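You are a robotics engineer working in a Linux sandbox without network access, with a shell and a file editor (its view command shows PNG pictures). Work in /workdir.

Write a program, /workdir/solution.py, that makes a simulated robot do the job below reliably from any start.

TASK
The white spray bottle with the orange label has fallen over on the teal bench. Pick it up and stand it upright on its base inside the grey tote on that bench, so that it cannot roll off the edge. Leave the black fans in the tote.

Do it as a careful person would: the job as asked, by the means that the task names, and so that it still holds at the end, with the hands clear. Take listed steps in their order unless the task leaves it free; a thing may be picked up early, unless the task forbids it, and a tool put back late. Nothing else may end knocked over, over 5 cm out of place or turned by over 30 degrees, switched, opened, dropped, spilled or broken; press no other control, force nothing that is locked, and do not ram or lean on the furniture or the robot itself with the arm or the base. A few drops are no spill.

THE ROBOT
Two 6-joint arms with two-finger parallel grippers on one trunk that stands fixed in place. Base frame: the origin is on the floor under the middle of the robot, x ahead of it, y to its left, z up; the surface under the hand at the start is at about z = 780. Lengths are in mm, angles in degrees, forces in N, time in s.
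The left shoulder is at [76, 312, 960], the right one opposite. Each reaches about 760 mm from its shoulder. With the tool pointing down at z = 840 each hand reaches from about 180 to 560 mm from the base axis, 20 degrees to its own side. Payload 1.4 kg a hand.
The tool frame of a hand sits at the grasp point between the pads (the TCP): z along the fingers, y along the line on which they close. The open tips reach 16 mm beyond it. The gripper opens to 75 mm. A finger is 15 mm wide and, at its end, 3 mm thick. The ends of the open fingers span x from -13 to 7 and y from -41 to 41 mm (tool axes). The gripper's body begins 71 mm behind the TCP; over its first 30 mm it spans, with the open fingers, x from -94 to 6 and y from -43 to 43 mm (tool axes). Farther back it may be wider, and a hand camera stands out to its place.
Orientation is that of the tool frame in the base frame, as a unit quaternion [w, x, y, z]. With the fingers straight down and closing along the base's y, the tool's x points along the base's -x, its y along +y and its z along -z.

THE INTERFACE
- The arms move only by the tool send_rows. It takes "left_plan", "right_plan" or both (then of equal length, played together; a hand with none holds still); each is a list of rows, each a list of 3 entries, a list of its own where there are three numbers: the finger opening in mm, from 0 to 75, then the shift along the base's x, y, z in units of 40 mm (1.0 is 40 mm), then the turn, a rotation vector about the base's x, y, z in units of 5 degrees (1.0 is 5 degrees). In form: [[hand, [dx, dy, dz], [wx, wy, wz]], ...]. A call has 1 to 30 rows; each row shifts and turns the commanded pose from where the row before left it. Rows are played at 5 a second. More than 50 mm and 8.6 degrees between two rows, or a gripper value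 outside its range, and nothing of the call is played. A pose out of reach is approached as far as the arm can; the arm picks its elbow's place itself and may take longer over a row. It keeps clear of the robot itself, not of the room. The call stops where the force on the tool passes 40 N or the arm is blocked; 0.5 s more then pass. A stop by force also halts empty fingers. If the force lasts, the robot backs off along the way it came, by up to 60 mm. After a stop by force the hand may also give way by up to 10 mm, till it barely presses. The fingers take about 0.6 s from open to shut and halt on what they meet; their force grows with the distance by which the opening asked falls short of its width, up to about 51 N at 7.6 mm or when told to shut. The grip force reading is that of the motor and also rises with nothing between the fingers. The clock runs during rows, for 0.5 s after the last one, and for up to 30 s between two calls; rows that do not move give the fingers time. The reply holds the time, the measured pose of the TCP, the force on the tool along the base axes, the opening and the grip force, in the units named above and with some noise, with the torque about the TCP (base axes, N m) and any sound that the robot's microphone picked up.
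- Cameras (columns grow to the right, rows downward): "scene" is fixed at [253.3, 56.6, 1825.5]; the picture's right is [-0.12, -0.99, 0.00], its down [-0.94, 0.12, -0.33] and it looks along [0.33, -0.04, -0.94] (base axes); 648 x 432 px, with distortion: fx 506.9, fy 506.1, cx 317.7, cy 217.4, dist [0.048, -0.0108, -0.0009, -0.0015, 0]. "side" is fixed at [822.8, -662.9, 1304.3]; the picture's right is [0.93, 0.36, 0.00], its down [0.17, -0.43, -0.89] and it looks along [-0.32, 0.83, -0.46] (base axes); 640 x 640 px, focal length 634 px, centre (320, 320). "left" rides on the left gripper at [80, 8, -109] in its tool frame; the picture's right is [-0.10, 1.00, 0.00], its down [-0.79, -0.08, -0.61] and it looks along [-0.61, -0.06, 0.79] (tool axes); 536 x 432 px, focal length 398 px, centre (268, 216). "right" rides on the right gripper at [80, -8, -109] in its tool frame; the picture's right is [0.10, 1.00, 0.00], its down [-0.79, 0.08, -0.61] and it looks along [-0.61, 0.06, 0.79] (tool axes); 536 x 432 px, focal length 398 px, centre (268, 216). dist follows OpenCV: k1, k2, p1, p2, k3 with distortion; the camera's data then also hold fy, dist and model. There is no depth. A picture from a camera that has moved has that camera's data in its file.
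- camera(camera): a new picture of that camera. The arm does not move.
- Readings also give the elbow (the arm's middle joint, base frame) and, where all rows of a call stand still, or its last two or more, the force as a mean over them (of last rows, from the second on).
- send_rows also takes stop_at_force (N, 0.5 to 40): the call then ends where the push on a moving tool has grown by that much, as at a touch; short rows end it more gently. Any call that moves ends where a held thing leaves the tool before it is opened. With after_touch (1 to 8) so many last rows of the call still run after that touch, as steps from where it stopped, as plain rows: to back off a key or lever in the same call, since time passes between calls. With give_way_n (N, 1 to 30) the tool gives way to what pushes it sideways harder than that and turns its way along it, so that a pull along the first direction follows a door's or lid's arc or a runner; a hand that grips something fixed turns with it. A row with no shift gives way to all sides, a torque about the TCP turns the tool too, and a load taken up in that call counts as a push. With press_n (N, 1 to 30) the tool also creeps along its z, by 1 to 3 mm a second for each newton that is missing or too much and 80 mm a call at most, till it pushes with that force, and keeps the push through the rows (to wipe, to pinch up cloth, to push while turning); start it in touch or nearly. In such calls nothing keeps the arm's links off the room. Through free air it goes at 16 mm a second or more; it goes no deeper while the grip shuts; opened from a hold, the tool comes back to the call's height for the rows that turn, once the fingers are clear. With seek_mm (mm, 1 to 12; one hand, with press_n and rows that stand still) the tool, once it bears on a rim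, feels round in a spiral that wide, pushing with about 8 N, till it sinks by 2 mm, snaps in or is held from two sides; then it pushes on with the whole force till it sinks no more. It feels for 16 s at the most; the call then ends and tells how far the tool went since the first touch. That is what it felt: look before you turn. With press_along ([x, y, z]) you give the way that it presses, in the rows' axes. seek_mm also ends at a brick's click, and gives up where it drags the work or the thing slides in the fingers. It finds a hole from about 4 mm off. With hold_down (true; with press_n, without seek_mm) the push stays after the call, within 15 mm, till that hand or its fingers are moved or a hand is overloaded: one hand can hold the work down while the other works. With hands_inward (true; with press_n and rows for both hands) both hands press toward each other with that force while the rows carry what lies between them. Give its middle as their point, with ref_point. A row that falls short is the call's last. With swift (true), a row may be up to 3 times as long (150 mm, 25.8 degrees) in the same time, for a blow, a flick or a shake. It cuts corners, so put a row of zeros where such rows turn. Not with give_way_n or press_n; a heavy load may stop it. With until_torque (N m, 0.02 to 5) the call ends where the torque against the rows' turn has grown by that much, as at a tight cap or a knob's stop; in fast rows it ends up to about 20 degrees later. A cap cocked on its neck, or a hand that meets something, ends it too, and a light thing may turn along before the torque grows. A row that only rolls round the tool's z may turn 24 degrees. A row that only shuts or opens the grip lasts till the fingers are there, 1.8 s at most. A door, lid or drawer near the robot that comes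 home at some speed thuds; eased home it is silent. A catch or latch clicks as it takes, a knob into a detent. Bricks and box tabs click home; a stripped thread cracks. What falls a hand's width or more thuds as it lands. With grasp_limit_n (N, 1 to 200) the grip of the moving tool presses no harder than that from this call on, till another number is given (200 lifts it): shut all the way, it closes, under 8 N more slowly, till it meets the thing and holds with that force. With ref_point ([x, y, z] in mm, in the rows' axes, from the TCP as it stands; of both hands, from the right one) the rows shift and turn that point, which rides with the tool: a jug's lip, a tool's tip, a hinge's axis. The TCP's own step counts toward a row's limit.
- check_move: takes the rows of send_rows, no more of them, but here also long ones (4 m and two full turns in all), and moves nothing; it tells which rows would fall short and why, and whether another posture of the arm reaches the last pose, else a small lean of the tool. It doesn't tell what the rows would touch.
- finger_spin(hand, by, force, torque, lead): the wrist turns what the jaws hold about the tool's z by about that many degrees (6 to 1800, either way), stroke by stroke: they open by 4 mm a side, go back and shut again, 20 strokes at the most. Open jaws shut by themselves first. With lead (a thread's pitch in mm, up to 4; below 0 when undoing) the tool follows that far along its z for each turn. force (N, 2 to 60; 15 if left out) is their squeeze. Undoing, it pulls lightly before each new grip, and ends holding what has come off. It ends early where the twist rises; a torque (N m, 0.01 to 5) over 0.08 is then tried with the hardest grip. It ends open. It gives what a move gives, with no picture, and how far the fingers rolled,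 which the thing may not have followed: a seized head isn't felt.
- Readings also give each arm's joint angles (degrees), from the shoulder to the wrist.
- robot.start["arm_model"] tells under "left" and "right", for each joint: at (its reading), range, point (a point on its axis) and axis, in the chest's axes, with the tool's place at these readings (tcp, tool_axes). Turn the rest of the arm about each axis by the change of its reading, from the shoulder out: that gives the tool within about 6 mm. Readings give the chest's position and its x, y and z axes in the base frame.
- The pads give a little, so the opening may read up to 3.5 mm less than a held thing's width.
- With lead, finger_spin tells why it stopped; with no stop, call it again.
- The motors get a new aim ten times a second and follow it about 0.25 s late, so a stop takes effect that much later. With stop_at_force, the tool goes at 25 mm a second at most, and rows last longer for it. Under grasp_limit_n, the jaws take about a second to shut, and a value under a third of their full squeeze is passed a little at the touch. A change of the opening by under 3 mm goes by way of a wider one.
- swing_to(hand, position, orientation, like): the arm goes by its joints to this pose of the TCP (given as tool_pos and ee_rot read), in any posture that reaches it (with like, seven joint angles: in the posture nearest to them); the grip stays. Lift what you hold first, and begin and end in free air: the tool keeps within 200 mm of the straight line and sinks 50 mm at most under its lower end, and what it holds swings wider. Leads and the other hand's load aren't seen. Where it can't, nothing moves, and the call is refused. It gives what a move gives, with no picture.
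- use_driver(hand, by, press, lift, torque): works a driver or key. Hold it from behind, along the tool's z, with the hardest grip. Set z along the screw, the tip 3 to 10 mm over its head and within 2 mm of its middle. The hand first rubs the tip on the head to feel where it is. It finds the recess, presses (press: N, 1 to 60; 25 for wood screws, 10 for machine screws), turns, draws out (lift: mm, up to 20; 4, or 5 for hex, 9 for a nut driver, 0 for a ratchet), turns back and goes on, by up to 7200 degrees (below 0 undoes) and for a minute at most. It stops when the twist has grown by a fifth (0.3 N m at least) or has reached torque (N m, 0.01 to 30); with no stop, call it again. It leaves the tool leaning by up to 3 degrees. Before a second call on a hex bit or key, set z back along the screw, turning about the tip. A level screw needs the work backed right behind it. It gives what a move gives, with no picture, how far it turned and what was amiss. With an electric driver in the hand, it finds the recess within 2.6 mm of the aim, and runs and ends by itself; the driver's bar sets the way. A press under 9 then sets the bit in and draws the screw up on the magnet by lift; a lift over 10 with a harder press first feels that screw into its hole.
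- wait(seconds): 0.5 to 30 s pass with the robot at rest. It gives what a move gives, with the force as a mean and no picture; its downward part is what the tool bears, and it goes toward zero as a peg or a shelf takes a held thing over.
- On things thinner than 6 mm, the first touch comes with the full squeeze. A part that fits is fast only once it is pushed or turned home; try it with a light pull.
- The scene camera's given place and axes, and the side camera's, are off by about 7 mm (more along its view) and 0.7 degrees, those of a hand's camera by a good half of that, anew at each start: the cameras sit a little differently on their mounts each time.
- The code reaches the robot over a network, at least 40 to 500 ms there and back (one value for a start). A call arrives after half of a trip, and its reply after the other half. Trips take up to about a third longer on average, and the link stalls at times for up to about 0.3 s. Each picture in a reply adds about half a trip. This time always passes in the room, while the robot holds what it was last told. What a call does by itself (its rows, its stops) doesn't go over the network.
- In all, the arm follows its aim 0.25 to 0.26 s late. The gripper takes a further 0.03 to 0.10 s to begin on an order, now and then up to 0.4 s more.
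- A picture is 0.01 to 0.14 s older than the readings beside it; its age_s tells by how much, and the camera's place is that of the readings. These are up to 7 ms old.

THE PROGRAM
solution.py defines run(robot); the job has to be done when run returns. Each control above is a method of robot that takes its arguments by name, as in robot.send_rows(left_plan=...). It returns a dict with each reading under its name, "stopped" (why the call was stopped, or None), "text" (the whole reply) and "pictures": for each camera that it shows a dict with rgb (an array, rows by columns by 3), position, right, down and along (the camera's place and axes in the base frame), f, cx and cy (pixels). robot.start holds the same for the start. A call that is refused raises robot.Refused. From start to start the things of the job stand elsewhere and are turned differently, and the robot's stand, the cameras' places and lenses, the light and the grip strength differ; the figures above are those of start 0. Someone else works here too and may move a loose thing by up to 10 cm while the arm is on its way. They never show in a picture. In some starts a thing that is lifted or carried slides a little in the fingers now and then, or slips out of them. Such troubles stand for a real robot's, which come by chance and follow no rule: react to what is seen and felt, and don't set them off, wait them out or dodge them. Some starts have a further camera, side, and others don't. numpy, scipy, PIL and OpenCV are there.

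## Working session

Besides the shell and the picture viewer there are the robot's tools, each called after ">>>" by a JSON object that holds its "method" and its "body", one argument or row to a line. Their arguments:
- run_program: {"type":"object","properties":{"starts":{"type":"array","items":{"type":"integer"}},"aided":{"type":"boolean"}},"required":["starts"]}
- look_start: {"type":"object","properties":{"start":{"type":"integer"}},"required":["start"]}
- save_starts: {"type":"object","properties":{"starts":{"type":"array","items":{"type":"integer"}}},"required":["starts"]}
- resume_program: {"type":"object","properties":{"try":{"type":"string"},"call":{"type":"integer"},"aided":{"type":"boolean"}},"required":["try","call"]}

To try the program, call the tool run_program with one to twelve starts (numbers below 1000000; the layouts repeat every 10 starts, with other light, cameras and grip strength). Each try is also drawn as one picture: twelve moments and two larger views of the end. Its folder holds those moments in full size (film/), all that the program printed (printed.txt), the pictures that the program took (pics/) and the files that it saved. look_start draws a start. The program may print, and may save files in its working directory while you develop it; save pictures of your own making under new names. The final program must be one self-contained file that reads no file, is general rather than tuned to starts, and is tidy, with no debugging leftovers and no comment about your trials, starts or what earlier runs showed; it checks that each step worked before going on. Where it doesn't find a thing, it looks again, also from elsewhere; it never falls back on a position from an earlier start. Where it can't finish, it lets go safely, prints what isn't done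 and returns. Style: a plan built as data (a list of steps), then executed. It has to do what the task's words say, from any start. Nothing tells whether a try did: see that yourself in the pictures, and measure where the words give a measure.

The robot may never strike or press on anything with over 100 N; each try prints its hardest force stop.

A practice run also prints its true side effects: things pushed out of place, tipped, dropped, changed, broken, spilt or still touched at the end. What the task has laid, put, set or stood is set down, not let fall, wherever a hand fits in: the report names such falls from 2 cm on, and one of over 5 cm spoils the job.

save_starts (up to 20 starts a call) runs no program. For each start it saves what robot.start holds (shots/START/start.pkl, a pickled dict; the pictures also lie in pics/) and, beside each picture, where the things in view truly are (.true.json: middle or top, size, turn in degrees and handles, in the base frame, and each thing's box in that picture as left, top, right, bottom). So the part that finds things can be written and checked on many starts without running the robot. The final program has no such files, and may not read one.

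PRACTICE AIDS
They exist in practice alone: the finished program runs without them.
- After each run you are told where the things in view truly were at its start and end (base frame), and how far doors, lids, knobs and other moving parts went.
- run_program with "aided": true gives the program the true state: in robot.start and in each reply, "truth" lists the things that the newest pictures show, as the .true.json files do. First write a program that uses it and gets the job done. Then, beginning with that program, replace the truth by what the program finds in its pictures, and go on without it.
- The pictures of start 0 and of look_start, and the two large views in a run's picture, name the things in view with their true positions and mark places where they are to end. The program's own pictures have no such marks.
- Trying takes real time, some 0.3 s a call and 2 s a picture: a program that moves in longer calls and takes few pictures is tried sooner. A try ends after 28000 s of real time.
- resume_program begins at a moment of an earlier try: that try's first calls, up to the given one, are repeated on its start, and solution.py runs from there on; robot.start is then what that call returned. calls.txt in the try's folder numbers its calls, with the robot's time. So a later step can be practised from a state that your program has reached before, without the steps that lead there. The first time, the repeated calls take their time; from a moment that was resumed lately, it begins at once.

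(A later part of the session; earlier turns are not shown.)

```bash
cd /workdir; cat src/10_geom.py src/20_things.py src/30_chain.py src/40_vision.py
```

```text
import itertools
from dataclasses import dataclass
from functools import cached_property, reduce

import cv2
import numpy as np
from scipy import ndimage
from scipy.interpolate import make_interp_spline
from scipy.spatial import ConvexHull
from scipy.spatial.transform import Rotation

# ------------------------------------------------------------------ geometry
# Lengths are in mm and angles in degrees. A pose is a 4 x 4 matrix; most
# helpers also take stacks of them.

X, Y, Z = 0, 1, 2
UP = np.array([0.0, 0.0, 1.0])
inv = np.linalg.inv


def norm(v):
    return np.sqrt(np.einsum("...i,...i", v, v))


def shift(x=0.0, y=0.0, z=0.0):
    at = np.stack(np.broadcast_arrays(x, y, z), -1)
    T = np.tile(np.eye(4), at.shape[:-1] + (1, 1))
    T[..., :3, 3] = at
    return T


def turn(axis, angle):
    angle = np.radians(angle)
    i, j = (axis + 1) % 3, (axis + 2) % 3
    T = np.tile(np.eye(4), np.shape(angle) + (1, 1))
    T[..., i, i] = T[..., j, j] = np.cos(angle)
    T[..., j, i], T[..., i, j] = np.sin(angle), -np.sin(angle)
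    return T


def apply(T, points):
    """A point, or rows of points, of frame T in the axes of its parent."""
    points = np.asarray(points, float)
    if points.ndim == 1:
        return T[..., :3, :3] @ points + T[..., :3, 3]
    return points @ np.swapaxes(T[..., :3, :3], -1, -2) + T[..., None, :3, 3]


def rotvec(T):
    return np.degrees(Rotation.from_matrix(T[..., :3, :3]).as_rotvec())


def turned(T, vector, point):
    """T after a rotation (a rotation vector) about a point."""
    R = np.eye(4)
    R[:3, :3] = cv2.Rodrigues(np.radians(np.asarray(vector, float)))[0]
    return shift(*point) @ R @ shift(*-np.asarray(point)) @ T


def between(A, B, count):
    """Poses along the straight way from A to B, without A itself."""
    spin, step = rotvec(B @ inv(A)), B[:3, 3] - A[:3, 3]
    return np.array([shift(*step * part) @ turned(A, spin * part, A[:3, 3])
                     for part in np.arange(1, count + 1) / count])


def tilt(T):
    """The angle between a frame's z and the vertical."""
    return np.degrees(np.arccos(np.clip(T[..., 2, 2], -1, 1)))


def righting(T):
    """The smallest rotation vector that makes a frame's z vertical."""
    axis = np.cross(T[:3, 2], UP)
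    return axis / max(norm(axis), 1e-9) * tilt(T)


def bearing(v):
    return np.degrees(np.arctan2(v[..., 1], v[..., 0]))


def resampled(rows, at):
    """Rows blended linearly, at fractional row numbers."""
    return make_interp_spline(np.arange(len(rows)), rows, k=1)(at)


def wrap(angle):
    return (angle + 180) % 360 - 180


def box(xs, ys, zs):
    return np.array(list(itertools.product(xs, ys, zs)), float)


def ring(z, a, b, squareness=2.0, count=24):
    """Points on an oval of half-axes a and b round the z axis."""
    t = np.arange(count) * 2 * np.pi / count
    xy = np.column_stack([np.cos(t), np.sin(t)])
    xy = np.sign(xy) * np.abs(xy) ** (2 / squareness) * [a, b]
    return np.column_stack([xy, np.full(count, z)])


def drum(radius, z0, z1, count=24):
    return np.vstack([ring(z, radius, radius, count=count) for z in (z0, z1)])


def slab(outline, half, bevel):
    """A plate with this outline in the xz plane and bevelled edges."""
    outer = np.array(outline, float)
    away = outer - outer.mean(0)
    inner = outer - bevel * away / np.abs(away).max(0)
    return np.array([(x, side * y, z) for side in (-1, 1)
                     for rim, y in ((outer, half - bevel), (inner, half))
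                     for x, z in rim])


def faces(solid):
    """The outward planes of the convex hull of some points."""
    return np.unique(ConvexHull(solid).equations.round(4), axis=0)


def cloud(solids, spacing):
    """Points spread through convex solids, their corners among them."""
    corners = np.vstack(solids)
    lines = [np.linspace(a, b, int(norm(a - b) / spacing) + 2)
             for solid in solids for a, b in itertools.combinations(solid, 2)]
    points = np.vstack(lines)
    cells = np.round(points / spacing)
    return np.vstack([corners, points[np.unique(cells, axis=0, return_index=True)[1]]])


# ---------------------------------------------------------------- the bottle
# Its frame: origin in the middle of the base, z up through the neck, the
# nozzle toward -x, the front label toward -y.

WHITE, ORANGE = 1, 2
WEIGHT = 8.0
BALANCE = np.array([0.0, 0.0, 85.0])
MIDDLE = np.array([0.0, 0.0, 135.0])
SECTIONS = [  # z, half width along x, half width along y
    (0, 47, 25), (5, 52, 28.4), (12, 52.5, 29), (98, 52, 29), (110, 49.7, 27.5),
    (120, 45.3, 25.3), (135, 37.5, 21), (150, 29.5, 19.7), (165, 21.5, 20),
    (180, 14, 14.4), (186, 14, 14), (209, 13.6, 13.5)]
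SQUARENESS = 2.7


def bottle_solids():
    """The bottle as convex pieces with their colours, the belly first."""
    rings = [ring(z, a, b, np.interp(z, [120, 180], [SQUARENESS, 2])) for z, a, b in SECTIONS]
    body = [np.vstack(rings[i:j + 1]) for i, j in ((0, 5), (5, 6), (6, 8), (8, 9), (9, 11))]
    head = [slab(outline, 11.8, 1.5) for outline in (
        [(-44.5, 249), (-43.5, 270), (22, 267), (31, 259.5), (14, 237), (-10.5, 238)],
        [(10.5, 237.5), (21, 267), (31, 259.5), (39, 229.5), (33.5, 225.5)])]
    collar = [drum(16.1, 208.5, 226), drum(10.7, 226, 238)]
    nozzle = [slab([(-58.5, 252), (-58.5, 266.5), (-44.5, 266.5), (-44.5, 252)], 7.5, 1)]
    trigger = [slab(outline, 6.6, 1) for outline in (
        [(-40.5, 246.5), (-32, 244.5), (-40, 222), (-47, 221)],
        [(-39.5, 222), (-47, 222), (-43.5, 201.5), (-39, 201)])]
    return ([(piece, WHITE) for piece in body + head]
            + [(piece, ORANGE) for piece in collar + nozzle + trigger])


def label_strips():
    """The orange parts of both labels as flat strips, with their normals."""
    strips = []
    for side, x0, x1, z0, z1 in ((-1, -47.5, 47.5, 13, 98), (1, -44.5, 44.5, 79, 86),
                                 (1, -44.5, -41, 17, 79), (1, 41, 44.5, 17, 79)):
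        xs = np.linspace(x0, x1, int((x1 - x0) / 15) + 2)
        ys = side * 29 * (1 - np.abs(xs / 52) ** SQUARENESS) ** (1 / SQUARENESS)
        for a, b in itertools.pairwise(zip(xs, ys)):
            normal = side * np.array([a[1] - b[1], b[0] - a[0], 0])
            strips.append((np.array([(*end, z) for end in (a, b) for z in (z0, z1)]), normal))
    return strips


class BottleModel:
    """The bottle's shape, for drawing it and for keeping clear of it."""

    CELL, CORNER = 2.0, np.array([-110.0, -80.0, -50.0])

    def __init__(self):
        solids, strips = bottle_solids(), label_strips()
        self.solids = [piece for piece, _ in solids]
        pieces = self.solids + [piece for piece, _ in strips]
        self.corners = np.vstack(pieces)
        self.starts = np.cumsum([0] + [len(piece) for piece in pieces])
        self.colour = np.array([0] + [c for _, c in solids] + [ORANGE] * len(strips), np.uint8)
        self.centres = np.array([piece.mean(0) for piece in pieces])
        self.normals = np.array([normal for _, normal in strips])
        self.points = np.vstack([ring(*section, SQUARENESS, 12) for section in
                                 SECTIONS[::2] + [(40, 52, 29), (70, 52, 29), (98, 52, 29)]]
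                                + [cloud(self.solids[5:], 25)[::4]])
        self.field = self._distance_field()

    def _distance_field(self):
        grid = np.indices((110, 80, 185)).transpose(1, 2, 3, 0) * self.CELL + self.CORNER
        free = np.ones(grid.shape[:3], bool)
        for solid in self.solids:
            low, high = ((f(solid, 0) - self.CORNER) // self.CELL for f in (np.min, np.max))
            part = tuple(slice(int(a), int(b) + 2) for a, b in zip(low, high))
            planes = faces(solid)
            free[part] &= (grid[part] @ planes[:, :3].T + planes[:, 3]).max(-1) > 0.5
        outside, inside = (ndimage.distance_transform_edt(m, self.CELL) for m in (free, ~free))
        return (outside - inside).astype(np.float32)

    def distance(self, bottle, points):
        """How far points are from the bottle at this pose; below 0 inside it."""
        cells = (apply(inv(bottle), points) - self.CORNER) / self.CELL
        nearest = np.clip(np.round(cells), 0, np.array(self.field.shape) - 1).astype(int)
        return self.field[tuple(np.moveaxis(nearest, -1, 0))] + self.CELL * np.maximum(
            norm(cells - nearest) - 1, 0) * 0.5

    def lowest(self, bottle):
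        return apply(bottle, self.corners)[..., 2].min(-1)

    def back_to_front(self, eye):
        """The pieces that an eye (in the bottle's frame) may see, in painting order."""
        count = len(self.solids)
        depth = norm(self.centres - eye)
        depth[count:] = depth[0] - 0.01
        facing = ((eye - self.centres[count:]) * self.normals).sum(1) > 0
        shown = np.concatenate([np.ones(count, bool), facing])
        return [i for i in np.argsort(-depth) if shown[i]]


BOTTLE = BottleModel()

# ------------------------------------------------------------ bench and tote
# The tote's frame: origin under its middle at z = 0, y along its length.

BENCH, TOTE_FLOOR, RIM = 780.0, 784.0, 900.0
TOTE_OUTER, TOTE_INNER = np.array([150.0, 200.0]), np.array([134.0, 184.0])
RIM_WIDTH = 12.0
FAN_RADIUS, FAN_TOP = 47.0, 802.0
STAND = box((-60, 178), (-425, 425), (830, 895))


def beyond(a, b):
    """Signed distance from a shape, given those along two directions square to each other."""
    return np.sqrt(np.maximum(a, 0) ** 2 + np.maximum(b, 0) ** 2) + np.minimum(np.maximum(a, b), 0)


def outside_box(points, half):
    """Signed distance from a box or rectangle round the origin."""
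    overs = [np.abs(points[..., i]) - extent for i, extent in enumerate(half)]
    return reduce(beyond, overs)


@dataclass
class Room:
    """What stands on the bench besides the bottle."""
    tote: np.ndarray
    fans: np.ndarray

    def in_tote(self, points):
        """How far inside the tote's walls points are, seen from above."""
        return -outside_box(apply(inv(self.tote), points)[..., :2], TOTE_INNER)

    def floor_under(self, point):
        return TOTE_FLOOR if self.in_tote(point) > 0 else BENCH

    def distance(self, points):
        """How far points are from the tote's walls, the fans and the robot's stand."""
        flat = apply(inv(self.tote), points)[..., :2]
        wall = np.maximum(outside_box(flat, TOTE_OUTER), -outside_box(flat, TOTE_INNER))
        gap = beyond(wall, points[..., 2] - RIM)
        for fan in self.fans:
            across = norm(points[..., :2] - fan) - FAN_RADIUS
            gap = np.minimum(gap, beyond(across, points[..., 2] - FAN_TOP))
        return np.minimum(gap, outside_box(points - STAND.mean(0), np.ptp(STAND, axis=0) / 2))

    def headroom(self, points):
        """The same, with the bench counted in."""
        return np.minimum(self.distance(points), points[..., 2] - BENCH)

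    def gap_to(self, bottles):
        """How far the bottle is from all that, at each of some poses."""
        return self.distance(apply(bottles, BOTTLE.points)).min(-1)

    def walls(self):
        (x0, y0), (x1, y1) = TOTE_OUTER - RIM_WIDTH, TOTE_OUTER
        spans = [((s * x0, s * x1), (-y1, y1)) for s in (-1, 1)]
        spans += [((-x1, x1), (s * y0, s * y1)) for s in (-1, 1)]
        return [apply(self.tote, box(xs, ys, (BENCH, RIM))) for xs, ys in spans]


# ------------------------------------------------------------ the arm's model

SIDES = {"left": 1, "right": -1}
SHOULDER_OFFSET, UPPER_ARM, FOREARM, FOREARM_BEND, WRIST = 20.0, 264.0, 252.3, 13.76, 74.0
TOOL_OFFSET = np.array([44.0, 0.0, 166.4])
GIVE = np.array([0.72, 0.72, 0.72, 5.7, 5.7, 5.7])  # how each joint yields, degrees per N m
OPEN = 75.0


def finger_solids(gap):
    blade = [(5, 16, 3), (-9, 16, 3), (5, -20, 11), (-58, -38, 8), (5, -71, 30), (-58, -71, 28)]
    heel = [(-58, -38, 8), (-100, -54, 20), (-100, -71, 20), (-58, -71, 28)]
    return [np.array([(x, side * (gap / 2 + y), z) for x, z, thick in part for y in (0, thick)])
            for side in (-1, 1) for part in (blade, heel)]


def camera_solids(side):
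    lens = 8 * side
    return [box((-14, 80), (lens - 5, lens + 5), (-123, -113)),
            apply(shift(87, lens, -118) @ turn(Y, -38), box(*[(-11, 11)] * 3))]


PALM = [box((-94, 6), (-50, 50), (-101, -71)), apply(shift(-TOOL_OFFSET[0]), drum(32, -200, -101, 8))]
LINKS = [[box((-38, 38), (-38, 38), (40, UPPER_ARM + 35))],
         [box((-70, 30), (-38, 38), (-20, FOREARM + 10))],
         [box((-87, -32), (-33, 33), (-50, 33)), box((-38, 38), (-52, 52), (-110, -42))]]


class Chain:
    """Kinematics and shape of one arm; q holds its six joint angles."""

    def __init__(self, hand, start):
        model = start["arm_model"][hand]
        self.hand, self.side = hand, SIDES[hand]
        self.low, self.high = np.delete(model["range"], 2, axis=0).T
        self.low[2] = FOREARM_BEND
        self.foot = np.add(start["chest position"], [*model["point"][0][:2], model["point"][1][2]])
        self.link_points = [cloud(solids, 45) for solids in LINKS[1:]]
        self.clouds = {}
        self.skew = np.eye(4)  # how the hand is seen to be turned from its readings

    def frames(self, q):
        """The frames of upper arm, forearm, wrist and tool."""
        q = np.moveaxis(np.asarray(q, float), -1, 0)
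        upper = shift(*self.foot) @ turn(Z, -self.side * q[0]) @ shift(SHOULDER_OFFSET) @ turn(Y, q[1])
        fore = upper @ shift(z=UPPER_ARM) @ turn(Y, q[2] - FOREARM_BEND)
        wrist = fore @ shift(z=FOREARM) @ turn(Y, q[3] + FOREARM_BEND) @ shift(z=WRIST)
        hand = wrist @ turn(X, self.side * (90 - q[4])) @ turn(Z, -self.side * q[5])
        return upper, fore, wrist, hand @ shift(*TOOL_OFFSET) @ self.skew

    def tool(self, q):
        return self.frames(q)[3]

    def solve(self, T):
        """Joint angles for tool poses, and the slack left to the nearest joint
        limit (degrees) or to the arm's full stretch (mm): below 0 is out of reach."""
        T = T @ self.skew.T
        centre = apply(T, -TOOL_OFFSET) - self.foot
        swing = bearing(centre)
        R = (turn(Z, -swing) @ T)[..., :3, :3]
        pitch = np.arctan2(R[..., 0, 2], R[..., 2, 2])
        lean = np.degrees(np.arcsin(np.clip(R[..., 1, 2], -1, 1)))
        out = norm(centre[..., :2]) - SHOULDER_OFFSET - WRIST * np.sin(pitch)
        up = centre[..., 2] - WRIST * np.cos(pitch)
        span = np.hypot(out, up)
        bend = np.arccos(np.clip(
            (span ** 2 - UPPER_ARM ** 2 - FOREARM ** 2) / (2 * UPPER_ARM * FOREARM), -1, 1))
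        shoulder = np.degrees(np.arctan2(out, up) - np.arctan2(
            FOREARM * np.sin(bend), UPPER_ARM + FOREARM * np.cos(bend)))
        elbow = np.degrees(bend) + FOREARM_BEND
        across = R[..., 0, :] * np.cos(pitch)[..., None] - R[..., 2, :] * np.sin(pitch)[..., None]
        q = np.stack([-self.side * swing, shoulder, elbow,
                      wrap(np.degrees(pitch) - shoulder - elbow),
                      90 + self.side * lean, self.side * bearing(across)], -1)
< truncated lines 361-420 >
... + r * (k1 + r * (k2 + r * k3))
        x, y = (x * grow + 2 * p1 * x * y + p2 * (r + 2 * x * x),
                y * grow + 2 * p2 * x * y + p1 * (r + 2 * y * y))
        f = self.lens["f"]
        return np.stack([self.lens["cx"] + f * x, self.lens["cy"] + self.lens.get("fy", f) * y], -1) - 0.5

    def shows(self, pixels):
        return ((pixels > 2) & (pixels < np.array(self.white.shape[::-1]) - 3)).all(-1)

    def at_height(self, point, z):
        """Where the line of sight through a point meets a level plane."""
        return self.eye + (point - self.eye) * (z - self.eye[2]) / (point[2] - self.eye[2])

    def hidden(self, points, margin):
        """Which points lie behind a blocker, each taken as grown by a margin."""
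        hidden = np.zeros(len(points), bool)
        for planes in self.planes:
            near = planes[:, :3] @ self.eye + planes[:, 3] - margin
            far = points @ planes[:, :3].T + planes[:, 3] - margin
            crossing = near / np.where(near == far, 1e-9, near - far)
            enter = np.where(near > 0, np.where(far > 0, 2, crossing), 0).max(1)
            hidden |= enter < np.where((near <= 0) & (far > 0), crossing, 1).min(1)
        return hidden

    def unblocked(self, border=5):
        """A picture that is 0 on the blockers and some pixels round them, else 1."""
        mask = np.ones(self.white.shape, np.uint8)
        for solid in self.blockers:
            cv2.fillConvexPoly(mask, cv2.convexHull(self.project(solid).astype(np.int32)), 0)
        return cv2.erode(mask, np.ones((2 * border + 1,) * 2), borderValue=1).astype(np.float32)

    def likeness(self):
        """For and against each pixel being the bottle's white, and its orange."""
        bench = self.rgb[..., 1][self.teal > 0.9]
        level = np.median(bench) if bench.size else 130.0
        white = np.clip((self.rgb.min(2) / level - 1.05) / 0.2, -1, 1)
        seen = self.unblocked()
        return seen * white, seen * np.maximum(3 * self.orange - 1, 0.3 * white - 0.5)


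def plan_grid(z, cell, area=WORK_AREA):
    """Points of a level plane, x along the rows and y along the columns."""
    xs, ys = (np.arange(*span, cell) for span in area)
    return np.stack(np.broadcast_arrays(xs[:, None], ys, float(z)), -1)


def paint(view, bottle, shape=None, corner=0.0, scale=1.0):
    """Draws the bottle's pieces by number; also gives the edges of their outlines."""
    pixels = ((view.project(apply(bottle, BOTTLE.corners)) - corner) * scale).astype(np.float32)
    fine = np.round(pixels * 16).astype(np.int32)
    pieces, edges = np.zeros(shape or view.white.shape, np.uint8), []
    for i in BOTTLE.back_to_front(apply(inv(bottle), view.eye)):
        first, last = BOTTLE.starts[i:i + 2]
        hull = first + cv2.convexHull(pixels[first:last], returnPoints=False)[:, 0]
        cv2.fillConvexPoly(pieces, fine[hull], int(i) + 1, shift=4)
        edges += [(a, b, i + 1) for a, b in zip(hull, (*hull[1:], hull[0]))]
    return pieces, pixels, np.array(edges)


def outline(view, bottle):
    """Points on the bottle's visible outlines and colour borders: their places,
    their outward normals in the picture, and the colours inside and outside."""
    pieces, pixels, edges = paint(view, bottle)
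    run = pixels[edges[:, 1]] - pixels[edges[:, 0]]
    lengths = np.minimum(norm(run), 600) + 1e-6
    ends = np.cumsum(lengths)
    marks = np.arange(0, ends[-1], max(2.5, ends[-1] / 1500))
    k = np.searchsorted(ends, marks)
    left = ((ends[k] - marks) / lengths[k])[:, None]
    points = apply(bottle, BOTTLE.corners[edges[k, 0]] * left + BOTTLE.corners[edges[k, 1]] * (1 - left))
    normals = run[k, ::-1] * [1, -1] / (norm(run[k])[:, None] + 1e-6)
    at = view.project(points)
    inside, outside = BOTTLE.colour[edges[k, 2]], BOTTLE.colour[sample(pieces, at + 1.8 * normals)]
    keep = (sample(pieces, at - 0.8 * normals) == edges[k, 2]) & (inside != outside) & view.shows(at)
    keep &= (points - view.eye) @ view.axes[:, 2] > 25
    keep[keep] = ~view.hidden(points[keep], 3)
    return points[keep], normals[keep], inside[keep], outside[keep]


def edge_offsets(view, points, normals, inside, outside, reach):
    """How many pixels along each normal the expected edge is seen, and how surely."""
    steps = np.arange(-8, 9) * reach / 6
    lines = view.project(points)[:, None] + normals[:, None] * steps[:, None]
    orange = 0.3 * sample(view.orange, lines)
    signal = np.where((inside == ORANGE)[:, None], orange,
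                      np.where((outside == ORANGE)[:, None], -orange, sample(view.white, lines)))
    drop = np.maximum(signal[:, :-4] + signal[:, 1:-3] - signal[:, 3:-1] - signal[:, 4:], 0) / 2
    steps = steps[2:-2]
    best = np.clip((drop * np.exp(-0.7 * (steps / reach) ** 2)).argmax(1), 1, len(steps) - 2)
    before, peak, after = (drop[np.arange(len(best)), best + i] for i in (-1, 0, 1))
    part = np.clip((after - before) / (2 * np.maximum(2 * peak - before - after, 1e-3)), -1, 1)
    return steps[best] + part * reach / 6, np.clip(peak / 0.08, 0, 1) ** 2


def agreement(view, bottle):
    """The share of the bottle's visible outline that the picture confirms."""
    seen = outline(view, bottle)
    if len(seen[0]) < 25:
        return 0.0
    near = max(1.5, 0.8 * view.lens["f"] / norm(seen[0] - view.eye).min())
    offsets, sure = edge_offsets(view, *seen, 2 * near)
    return float(np.mean(sure * (np.abs(offsets) < near)))


def fit_bottle(views, guess, anchor=MIDDLE, loose=(30, 10), drift=0.01, floor=None, first=20):
    """Fits the bottle's pose to its edges in some pictures.

    loose: how far the guess may be off (mm at the anchor point, degrees);
    drift: how far each camera may be from its given place; floor: the height
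    at which the bottle rests; first: how far (mm) edges are looked for at first.
    Gives the pose and each camera's offset."""
    count = 6 + 3 * len(views)
    stiffness = np.concatenate([np.repeat(loose, 3), np.full(count - 6, drift)]) ** -2.0
    bottle, offsets = guess, np.zeros((len(views), 3))
    for search in np.geomspace(first, 2, 11):
        centre, rows = apply(bottle, anchor), []
        for i, view in enumerate(views):
            points, normals, *colours = outline(view, shift(*-offsets[i]) @ bottle)
            if len(points) < 10:
                continue
            reach = max(3, search * view.lens["f"] / np.median(norm(points - view.eye)))
            found, sure = edge_offsets(view, points, normals, *colours, reach)
            moved = view.project(points[:, None] + 0.1 * np.eye(3)) - view.project(points)[:, None]
            slope = 10 * (moved * normals[:, None]).sum(-1)
            rates = np.zeros((len(points), count))
            rates[:, :6] = np.hstack([slope, np.radians(np.cross(points + offsets[i] - centre, slope))])
            rates[:, 6 + 3 * i:9 + 3 * i] = -slope
            rows.append(np.column_stack([rates / reach, found / reach, sure]))
        if not rows:
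            break
        rates, found, sure = np.split(np.vstack(rows), [count, count + 1], axis=1)
        pull = np.concatenate([apply(guess, anchor) - centre, rotvec(guess @ inv(bottle)), -offsets.ravel()])
        known, wanted = np.diag(stiffness), stiffness * pull
        if floor is not None:
            corners = apply(bottle, BOTTLE.corners)
            low = corners[corners[:, 2].argmin()]
            rate = np.concatenate([UP, np.radians(np.cross(low - centre, UP)), np.zeros(count - 6)])
            known, wanted = known + np.outer(rate, rate) / 4, wanted + rate * (floor - low[2]) / 4
        step = np.zeros(count)
        for _ in range(3):
            weighted = rates * sure * 2 / (1 + ((found - rates @ step[:, None]) / 0.3) ** 2)
            step = np.linalg.solve(weighted.T @ rates + known, weighted.T @ found[:, 0] + wanted)
        bottle = shift(*step[:3]) @ turned(bottle, step[3:6], centre)
        offsets = offsets + step[6:].reshape(-1, 3)
    return bottle, offsets


def resting_poses():
    """Ways for the bottle to stand, lean or lie, with its middle over the origin."""
    for lean, roll in [(0, 0), *itertools.product((35, 65, 90), (0, 90, 180, 270))]:
        for heading in range(0, 360, 15):
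            bottle = turn(Z, heading) @ turn(Y, lean) @ turn(Z, roll) @ shift(*-MIDDLE)
            yield shift(z=BENCH - BOTTLE.lowest(bottle)) @ bottle


def bottle_guesses(view, white, orange):
    """Poses whose drawing matches the colours round the likeliest spots, best first."""
    grid = plan_grid(BENCH + 80, 6)
    near_white, near_orange = (ndimage.gaussian_filter(sample(np.maximum(m, 0), view.project(grid)), 7)
                               for m in (white, orange))
    promise, guesses = near_white * np.sqrt(near_orange), []
    for _ in range(3):
        spot = grid.reshape(-1, 3)[promise.argmax()]
        if promise.max() < 0.002:
            break
        promise[norm(grid - spot) < 220] = 0
        scale = norm(spot - view.eye) / view.lens["f"] / 4
        corner = view.project(spot) - 90 / scale
        window = corner + plan_grid(0, 1, ((0, 180), (0, 180)))[..., 1::-1] / scale
        maps = [sample(cv2.GaussianBlur(m, (0, 0), 1), window) for m in (white, orange)]
        for bottle in resting_poses():
            middle = view.at_height(spot, apply(bottle, MIDDLE)[2])
            bottle = shift(*middle[:2]) @ bottle
            drawn = BOTTLE.colour[paint(view, bottle, (100, 100), corner + 40 / scale, scale)[0]]
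            match = sum(cv2.matchTemplate(m, (drawn == colour).astype(np.float32), cv2.TM_CCORR)
                        for m, colour in zip(maps, (WHITE, ORANGE)))
            _, score, _, best = cv2.minMaxLoc(match)
            across = (view.project(middle + np.eye(3)[:2]) - view.project(middle)).T
            guesses.append((score, shift(*np.linalg.solve(across, (np.array(best) - 40) / scale)) @ bottle))
    return [bottle for _, bottle in sorted(guesses, key=lambda guess: -guess[0])]


def find_bottle(view):
    """The bottle's pose from one picture, or None."""
    white, orange = view.likeness()
    best, best_score = None, 0.0
    for guess in bottle_guesses(view, white, orange)[:14]:
        bottle, _ = fit_bottle([view], guess, loose=(25, 15))
        drawn = BOTTLE.colour[paint(view, bottle)[0]]
        pixel = norm(apply(bottle, MIDDLE) - view.eye) / view.lens["f"]
        area = white[drawn == WHITE].sum() + orange[drawn == ORANGE].sum()
        edges = agreement(view, bottle)
        if edges > 0.45 and area * pixel ** 2 > 1200 and area * edges > best_score:
            best, best_score = bottle, area * edges
    return best


def refind_bottle(view, guess, anchor, span, loose):
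    """The bottle's pose within `span` mm and `loose` degrees of a guess, and its agreement."""
    orange = cv2.resize(view.likeness()[1], None, fx=0.5, fy=0.5, interpolation=cv2.INTER_AREA)
    steps = np.linspace(-span, span, 2 * int(span / 8) + 1)
    moves = box(steps, steps, (-span / 2, 0, span / 2)) @ view.axes.T
    overlap = np.array([orange[BOTTLE.colour[paint(view, moved, orange.shape, 0.5, 0.5)[0]] == ORANGE].sum()
                        for moved in shift(*moves.T) @ guess])
    starts = [guess, *shift(*moves[np.argsort(-overlap)[:3]].T) @ guess]
    fits = [fit_bottle([view], start, anchor, (span, loose), first=8)[0] for start in starts]
    return max(((fit, agreement(view, fit)) for fit in fits), key=lambda pair: pair[1])


def rim_lines(inset):
    """Points along the tote's four sides, this far inside its outline."""
    x, y = TOTE_OUTER - inset
    along = np.linspace(-0.93, 0.93, 24)
    sides = [(s * x, along * y) for s in (-1, 1)] + [(along * x, s * y) for s in (-1, 1)]
    return np.array([np.column_stack(np.broadcast_arrays(a, b, RIM)) for a, b in sides])


def rim_match(view, totes, blur):
    """How well each of some poses lays the tote's rim on a light band round a grey inside."""
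    soft = cv2.GaussianBlur(view.rgb, (0, 0), blur)
    seen = view.unblocked()
    insets = (-4.5, 2.5, RIM_WIDTH - 2.5, RIM_WIDTH + 4.5)
    lines = [view.project(apply(totes, rim_lines(inset).reshape(-1, 3))) for inset in insets]
    beyond, outer, inner, within = (np.log(sample(soft, line) + 10) for line in lines)
    contrast = np.minimum(norm(outer - beyond), 0.35) + np.clip((inner - within).sum(-1) / 1.7, -0.1, 0.35)
    known = sample(seen, lines[0]) * view.shows(lines[0])
    sides = (contrast * known + 0.1 * (1 - known)).reshape(len(totes), 4, -1).mean(-1)
    green = sample(view.teal, np.concatenate(lines[2:], 1)).mean(-1)
    return np.sqrt(np.maximum(sides, 0)).mean(-1) - green


def tote_guesses(view):
    """Poses at which the tote would cover a gap in the teal of the bench, best first."""
    cell = 10
    grid = plan_grid(RIM, cell, ((0, 1300), (-1000, 1000)))
    teal = sample(view.teal, view.project(grid))
    places = np.zeros((0, 4))
    for yaw in range(-90, 90, 6):
        cells = apply(turn(Z, -yaw), plan_grid(0, cell, ((-300, 301), (-300, 301))))
        out = outside_box(cells[..., :2], TOTE_OUTER)
        inside, round_it = out < -5, (out > 5) & (out < 45)
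        fit = cv2.filter2D(teal, -1, round_it / round_it.sum() - 4 * inside / inside.sum())
        peaks = (fit == ndimage.maximum_filter(fit, 9)) & (fit > 0.03)
        places = np.vstack([places, np.column_stack([grid[peaks][:, :2], np.full(peaks.sum(), yaw), fit[peaks]])])
    return [shift(x, y) @ turn(Z, yaw) for x, y, yaw, _ in places[np.argsort(-places[:, 3])[:12]]]


def find_tote(view, guesses):
    """The tote's pose near one of some guesses, or None."""
    best = None, 0.38
    for tote in guesses:
        for span, step, blur in ((70, 7, 1.8), (9, 3, 1.0), (3, 1, 0.7)):
            moves = np.arange(-span, span + 1, step)
            dx, dy, spin = box(moves, moves, np.arange(-2, 3) * step * 0.28).T
            totes = tote @ shift(dx, dy) @ turn(Z, spin)
            match = rim_match(view, totes, blur)
            tote = totes[match.argmax()]
        if match.max() > best[1]:
            best = tote, match.max()
    return best[0]


def find_fans(view, room, bottle):
    """The middles of the dark discs on the tote's floor."""
    view.blockers += room.walls() + ([] if bottle is None else [apply(bottle, solid) for solid in BOTTLE.solids])
    middles = apply(room.tote, plan_grid(FAN_TOP, 3, [(-r, r) for r in TOTE_INNER - FAN_RADIUS + 5])).reshape(-1, 3)
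    light, seen = np.log(cv2.GaussianBlur(view.rgb.mean(2), (0, 0), 0.8) + 8), view.unblocked(2)
    inner, outer = (view.project(middles[:, None] + ring(0, r, r, count=36))
                    for r in (FAN_RADIUS - 4, FAN_RADIUS + 7))
    step = np.clip((sample(light, outer) - sample(light, inner) - 0.15) / 0.2, -1, 1)
    match = (step * sample(seen, inner) * sample(seen, outer)).mean(1)
    fans = []
    while match.max() > 0.13:
        fans.append(middles[match.argmax(), :2])
        match[norm(middles[:, :2] - fans[-1]) < 1.8 * FAN_RADIUS] = 0
    return np.array(fans).reshape(-1, 2)
```

```bash
cd /workdir; cat src/50_planning.py src/60_arm.py
```

```text
# ------------------------------------------------------------------ planning

STANDOFF = 110.0  # how far from the grasp the hand's straight approach begins
ANGLES = np.arange(40, 321, 2.5)
TUCKED = (-10.0, 80.0, 70.0, 90.0, 0.0)  # all joints but the first, with the hand high and near


@dataclass(eq=False)
class Pinch:
    """A place for the pads. They close along the y of `seat`, a pose in the
    bottle's frame, and the hand can be set at any angle about that line:
    90 or 270 is square to the bottle, 180 from over its head."""
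    seat: np.ndarray
    width: float
    opening: float
    depth: float  # how far beyond the TCP the seat lies
    force: float  # the squeeze under which the bottle still swivels between the pads
    cost: float

    def grasp(self, angle, back=0.0):
        """The tool's pose in the bottle's frame, at the grasp or some way back from it."""
        way = turn(Y, np.clip(angle, 90, 270))
        return self.seat @ way @ shift(z=-back) @ inv(way) @ turn(Y, angle) @ shift(z=-self.depth)

    @cached_property
    def leeway(self):
        """For each of ANGLES, the room that the bottle leaves to the hand."""
        def gap(solids, spacing, backs):
            points = cloud(solids, spacing)
            return np.min([BOTTLE.distance(np.eye(4), apply(self.grasp(ANGLES, back), points)).min(-1)
                           for back in backs], 0)

        body = gap(PALM[:1] + camera_solids(1) + camera_solids(-1), 12, (0, 40))
        fingers = gap(finger_solids(self.opening), 9, (0, 20, 45))
        pads = gap(finger_solids(self.width + 5), 7, (0,))
        return np.where((pads > 0) & (fingers > 0), np.minimum(body, fingers + 8), -np.inf)


def all_pinches():
    """The pads go on the head's flat sides, else round the neck or on the taper under it."""
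    head = [Pinch(shift(-2, 0, z) @ turn(Z, azimuth), 24, OPEN, 3, 20, cost)
            for z, cost in ((248, 0.0), (255, 0.1)) for azimuth in (0, 180)]
    neck = [Pinch(shift(z=z) @ turn(Z, azimuth), width, opening, depth, 28, cost)
            for z, width, opening, depth, cost in (
                (192, 28, 54, 2, 0.6), (182, 33, 56, 7, 1.2), (172, 45, 60, 8, 1.6),
                (165, 52, 64, 8, 1.8), (158, 59, 70, 8, 2.0))
            for azimuth in range(0, 360, 15)]
    return head + neck


@dataclass
class Way:
    """A way to move the bottle: its poses, and the hand's angle on it at each."""
    cost: float = np.inf
    chain: Chain = None
    pinch: Pinch = None
    bottles: np.ndarray = None
    angles: np.ndarray = None


def risk(gap):
    """The cost of passing something this closely; the models are a little oversize."""
    return np.where(gap > -4, np.exp(-np.maximum(gap, -4) / 10), np.inf)


def reach_leeway(slack):
    return np.where(slack > 0, slack + 4, -np.inf)


def arm_leeway(chain, tools, gap, room):
    """For tool poses, the lesser of the arm's slack and its distance from the room."""
    q, slack = chain.solve(tools)
    leeway, reached = reach_leeway(slack), slack > 0
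    leeway[reached] = np.minimum(leeway[reached], room.headroom(chain.points(q[reached], gap)).min(-1))
    return leeway


def approach_leeway(chain, pinch, angles, bottle, room):
    """The same for the straight way of the open hand to or from a grasp."""
    tools = np.array([bottle @ pinch.grasp(angles, back) for back in np.linspace(0, STANDOFF, 4)])
    return arm_leeway(chain, tools, pinch.opening, room).min(0)


def stays_clear(bottles, room):
    """Whether the bottle's way keeps off the room, apart from where it began."""
    gaps = room.gap_to(bottles)
    return gaps.min() > min(gaps[0], 10) - 3


def tote_spots(room):
    """Upright poses on the tote's floor, and the cost of each."""
    x, y, yaw = box(*(np.arange(-r, r + 1, 8) for r in TOTE_INNER - 38), range(0, 360, 15)).T
    spots = room.tote @ shift(x, y, TOTE_FLOOR) @ turn(Z, yaw)
    gaps = room.distance(apply(spots, ring(12, 52.5, 29, SQUARENESS, 16))).min(-1)
    return spots[gaps > 8], (3 * risk(gaps) + (x ** 2 + y ** 2) / 250 ** 2)[gaps > 8]


def bench_spots(room, bottle):
    """Upright poses on the bench between the robot and the tote, the nearest first."""
    x, y, yaw = box((-280, -340), (-130, 0, 130), (-30, 30)).T
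    spots = shift(*room.tote[:2, 3]) @ shift(x, y, BENCH) @ turn(Z, yaw)
    spots = spots[room.gap_to(spots) > 30]
    return spots[np.argsort(norm(spots[:, :3, 3] - bottle[:3, 3]))]


def at_level(bottle, z):
    return shift(z=z - bottle[2, 3]) @ bottle


def hovering(chain, spots, level, lean):
    """The bottle over some spots, its head leaning toward the shoulder to spare the arm's reach."""
    heading = bearing(spots[:, :3, 3] - chain.foot)
    leaning = turn(Z, heading) @ turn(Y, -lean) @ turn(Z, bearing(spots[:, :3, 0]) - heading)
    return shift(spots[:, 0, 3], spots[:, 1, 3], level) @ leaning


def plan_carry(chain, pinch, angle, bottle, spots, costs, room):
    """The best way to one of some spots with a given grasp. The bottle's poses in it
    are four: at the start, lifted, over the spot and on it."""
    best, grasp = Way(), pinch.grasp(angle)
    spin = np.abs(wrap(bearing(spots[:, :3, 0]) - bearing(bottle[:3, 0])))
    costs = costs + spin / 600 + norm(spots[:, :3, 3] - bottle[:3, 3]) / 3000
    reach = reach_leeway(chain.solve(spots @ grasp)[1])
    spots, costs, reach = spots[reach > 0], costs[reach > 0], reach[reach > 0]
    crossing = (room.in_tote(spots[:, :3, 3]) > 0) != (room.in_tote(bottle[:3, 3]) > 0)
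    for level, lean, extra in ((TOTE_FLOOR + 45, 0, np.where(crossing, np.inf, 0)), (RIM + 40, 0, 0.02),
                               (RIM + 45, 7, 0.1), (RIM + 30, 11, 0.4)):
        overs, fixed = hovering(chain, spots, level, lean), costs + extra
        hopes = fixed + risk(np.minimum(reach, reach_leeway(chain.solve(overs @ grasp)[1])))
        for i in np.argsort(hopes)[:60:5]:
            if hopes[i] >= best.cost:
                break
            stations = np.array([bottle, at_level(bottle, level), overs[i], spots[i]])
            bottles = np.concatenate([bottle[None]] + [between(*leg, 6) for leg in itertools.pairwise(stations)])
            cost = fixed[i] + risk(min(arm_leeway(chain, bottles[1:] @ grasp, pinch.width, room).min(),
                                       approach_leeway(chain, pinch, angle, spots[i], room)))
            if cost < best.cost and stays_clear(bottles, room):
                best = Way(cost, chain, pinch, stations, np.full(4, angle))
    return best


def plan_transfer(chains, pinches, bottle, spots, costs, room):
    """The best way to take the standing bottle to one of some spots."""
    options = [(pinch.cost + risk(leeway) + abs(angle - 110) / 400, pinch, angle)
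               for pinch in pinches if pinch.width < 30
               for angle, leeway in zip(ANGLES[::4], pinch.leeway[::4])]
    best, least = Way(), costs.min(initial=np.inf)
    for (cost, pinch, angle), chain in itertools.product(sorted(options, key=lambda o: o[0]), chains):
        if cost + least >= best.cost:
            break
        cost += risk(approach_leeway(chain, pinch, angle, bottle, room))
        if cost + least < best.cost:
            way = plan_carry(chain, pinch, angle, bottle, spots, costs + cost, room)
            best = way if way.cost < best.cost else best
    return best


def raising(bottle, room, drag, spin, count=16):
    """The bottle's poses as it is tipped up about the edge of its base, drawn a
    little toward its head at first and swung round the vertical."""
    rim = apply(bottle, ring(0, 50, 27, SQUARENESS))
    edge = rim[rim[:, 2] < rim[:, 2].min() + 2].mean(0)
    ahead = bottle[:2, 2] / max(norm(bottle[:2, 2]), 1e-6)
    parts = np.linspace(0, 1, count)
    bottles = np.array([shift(*ahead * drag * min(1, 2.5 * part))
                        @ turned(turned(bottle, righting(bottle) * part, edge), UP * spin * part, edge)
                        for part in parts])
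    rise = room.floor_under(bottles[-1, :3, 3]) - BOTTLE.lowest(bottles)
    return shift(z=rise - rise[0] * (1 - parts)) @ bottles


def cheapest_columns(costs):
    """The cheapest way down a table's rows that drifts slowly across its columns."""
    jumps = np.abs(np.subtract.outer(*[np.arange(costs.shape[1])] * 2))
    toll = np.where(jumps <= 7, 0.0005 * jumps ** 2, np.inf)
    total, origins = costs[0], []
    for row in costs[1:]:
        origins.append((total + toll).argmin(1))
        total = (total + toll).min(1) + row
    columns = [total.argmin()]
    for origin in reversed(origins):
        columns.insert(0, origin[columns[0]])
    return total.min(), np.array(columns)


def plan_swivel(chain, pinch, bottles, room, limit):
    """The hand's best angle on the bottle at each of its poses, if that can cost under a limit."""
    def table(leeway):
        costs = (risk(leeway) + risk(pinch.leeway)) / 8
        costs[0] += risk(pinch.leeway)
        return costs

    tools = bottles[:, None] @ pinch.grasp(ANGLES)
    leeway = reach_leeway(chain.solve(tools)[1])
    if cheapest_columns(table(leeway))[0] >= limit:
        return np.inf, None
    usable = np.isfinite(table(leeway))
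    leeway[usable] = arm_leeway(chain, tools[usable], pinch.width, room)
    costs = table(leeway)
    for end in (0, -1):
        costs[end, usable[end]] += risk(approach_leeway(chain, pinch, ANGLES[usable[end]], bottles[end], room))
    cost, columns = cheapest_columns(costs)
    return cost, ANGLES[columns]


def plan_raise(chains, pinches, bottle, room):
    """The best way to stand a lying or leaning bottle up about where it is."""
    level = [pinch for pinch in pinches if abs((bottle @ pinch.seat)[2, 1]) < 0.27]
    options = []
    for drag, spin in itertools.product((0, 35, 70, 105), range(-120, 121, 30)):
        bottles = raising(bottle, room, drag, spin)
        if stays_clear(bottles, room):
            cost = drag / 400 + abs(spin) / 100 + 2 * risk(room.gap_to(bottles[-1]) / 1.5)
            options += [(cost + pinch.cost + abs((bottle @ pinch.seat)[2, 1]), pinch, bottles) for pinch in level]
    best = Way()
    for (cost, pinch, bottles), chain in itertools.product(sorted(options, key=lambda o: o[0]), chains):
        if cost >= best.cost:
            break
        rest, angles = plan_swivel(chain, pinch, bottles, room, best.cost - cost)
        if cost + rest < best.cost:
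            best = Way(cost + rest, chain, pinch, bottles, angles)
    return best


def plan_travel(chain, start, goal, gap, distance):
    """The roomiest of a few ways between two postures, as joint angles."""
    def vias(q):
        higher, slack = chain.solve(shift(z=120) @ chain.tool(q))
        tucked = np.array([q[0], *TUCKED])
        return [[], [tucked]] + ([[higher], [higher, tucked]] if slack > 5 else [])

    def cost(way):
        legs = [np.linspace(a, b, int(np.abs(b - a).max() / 3) + 2) for a, b in itertools.pairwise(way)]
        gaps = distance(chain.points(np.concatenate(legs), gap)).min(-1)
        return np.sum(np.exp(-gaps / 20) + 0.004 + 100 * (gaps < min(gaps[0], gaps[-1], 20) - 3))

    return min((np.array([start, *first, *last[::-1], goal])
                for first, last in itertools.product(vias(start), vias(goal))), key=cost)


# --------------------------------------------------------------- arm control

BRISK, GENTLE, SLOW = (38.0, 7.0), (17.0, 3.0), (9.0, 2.0)  # top speeds, mm and degrees a row
MOST_ROWS = 30
FULL_GRIP = 200.0


class Setback(Exception):
    """A step did not work, so the job has to be looked at afresh."""


def strides(poses):
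    """The shifts and rotation vectors from each pose to the next."""
    return np.diff(poses[:, :3, 3], axis=0), rotvec(poses[1:] @ inv(poses[:-1]))


class Arm:
    """Moves one arm, making up for how its soft joints yield to a load."""

    def __init__(self, robot, hand):
        self.robot, self.hand, self.chain = robot, hand, Chain(hand, robot.start)
        self.opening = OPEN
        self.load_place = np.zeros(3)
        self.yielded = np.zeros(6)
        self.trail = []  # postures and loads since the fingers shut
        self.readings = robot.start

    @property
    def read_pose(self):
        w, *xyz = self.readings[f"{self.hand}_ee_rot"]
        pose = shift(*self.readings[f"{self.hand}_tool_pos"])
        pose[:3, :3] = Rotation.from_quat([*xyz, w]).as_matrix()
        return pose

    @property
    def tool(self):
        return self.read_pose @ self.chain.skew

    @property
    def q(self):
        return self.chain.solve(self.tool)[0]

    @property
    def gap(self):
        return self.readings[f"{self.hand}_finger_gap"]

    @property
    def holds(self):
        return self.opening == 0 and self.gap > 8

    def send(self, shifts, turns, **options):
        rows = [[self.opening, (a / 40).tolist(), (b / 5).tolist()] for a, b in zip(shifts, turns)]
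        try:
            self.readings = self.robot.send_rows(**{f"{self.hand}_plan": rows}, **options)
        except self.robot.Refused as refusal:
            raise Setback(f"the move was refused: {refusal}") from refusal
        if self.readings["stopped"]:
            raise Setback(f"the move was stopped: {self.readings['stopped']}")
        if self.opening == 0 and not self.holds:
            raise Setback("there is nothing between the fingers")

    def fingers(self, opening, force=FULL_GRIP):
        self.opening, self.trail = float(opening), self.trail if opening == 0 else []
        self.send(*np.zeros((2, 4, 3)), grasp_limit_n=force)
        if opening and abs(self.gap - opening) > 6:
            raise Setback("the fingers did not open")

    def follow(self, path, pace, weights=0.0):
        """Goes through some postures, easing in and out; weights: the load at each."""
        weights = np.broadcast_to(weights, len(path))
        yields = weights[:, None] * self.chain.sag(path, self.load_place)
        aims = np.clip(np.vstack([self.q - self.yielded, path - yields]), self.chain.low, self.chain.high)
        fine = np.linspace(0, len(path), 40 * len(path) + 1)
        shifts, turns = strides(self.chain.tool(resampled(aims, fine)))
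        effort = np.cumsum([0, *np.maximum(norm(shifts) / pace[0], norm(turns) / pace[1]) + 1e-6])
        calls = int(1.6 * effort[-1] / (MOST_ROWS - 2)) + 1
        ease = (1 - np.cos(np.linspace(0, np.pi, int(1.6 * effort[-1] / calls) + 3))) / 2
        reached = len(path)
        try:
            for call in range(calls):
                at = np.interp((call + ease) * effort[-1] / calls, effort, fine)
                self.send(*strides(self.chain.tool(resampled(aims, at))))
        except Setback:
            reached = norm(path - self.q).argmin() + 1
            raise
        finally:
            self.yielded = yields[reached - 1] * self.holds
            self.trail += list(zip(path, weights))[:reached] * self.holds

    def through(self, tools, pace, weights=0.0):
        """Goes through some tool poses, or as near as the arm gets."""
        path, slack = self.chain.solve(tools)
        if slack.min() < -15:
            raise Setback("the way is out of the arm's reach")
        self.follow(path, pace, weights)

    def straight(self, goal, pace, weight=0.0, within=np.inf):
        """Goes straight to a tool pose, and works off the lag till it is within some mm."""
        self.through(between(self.tool, goal, 8), pace, weight)
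        for _ in range(3):
            (miss,), (twist,) = strides(np.array([self.tool, goal]))
            if max(norm(miss), 2 * norm(twist)) <= within:
                break
            self.through(goal[None], SLOW, weight)
```

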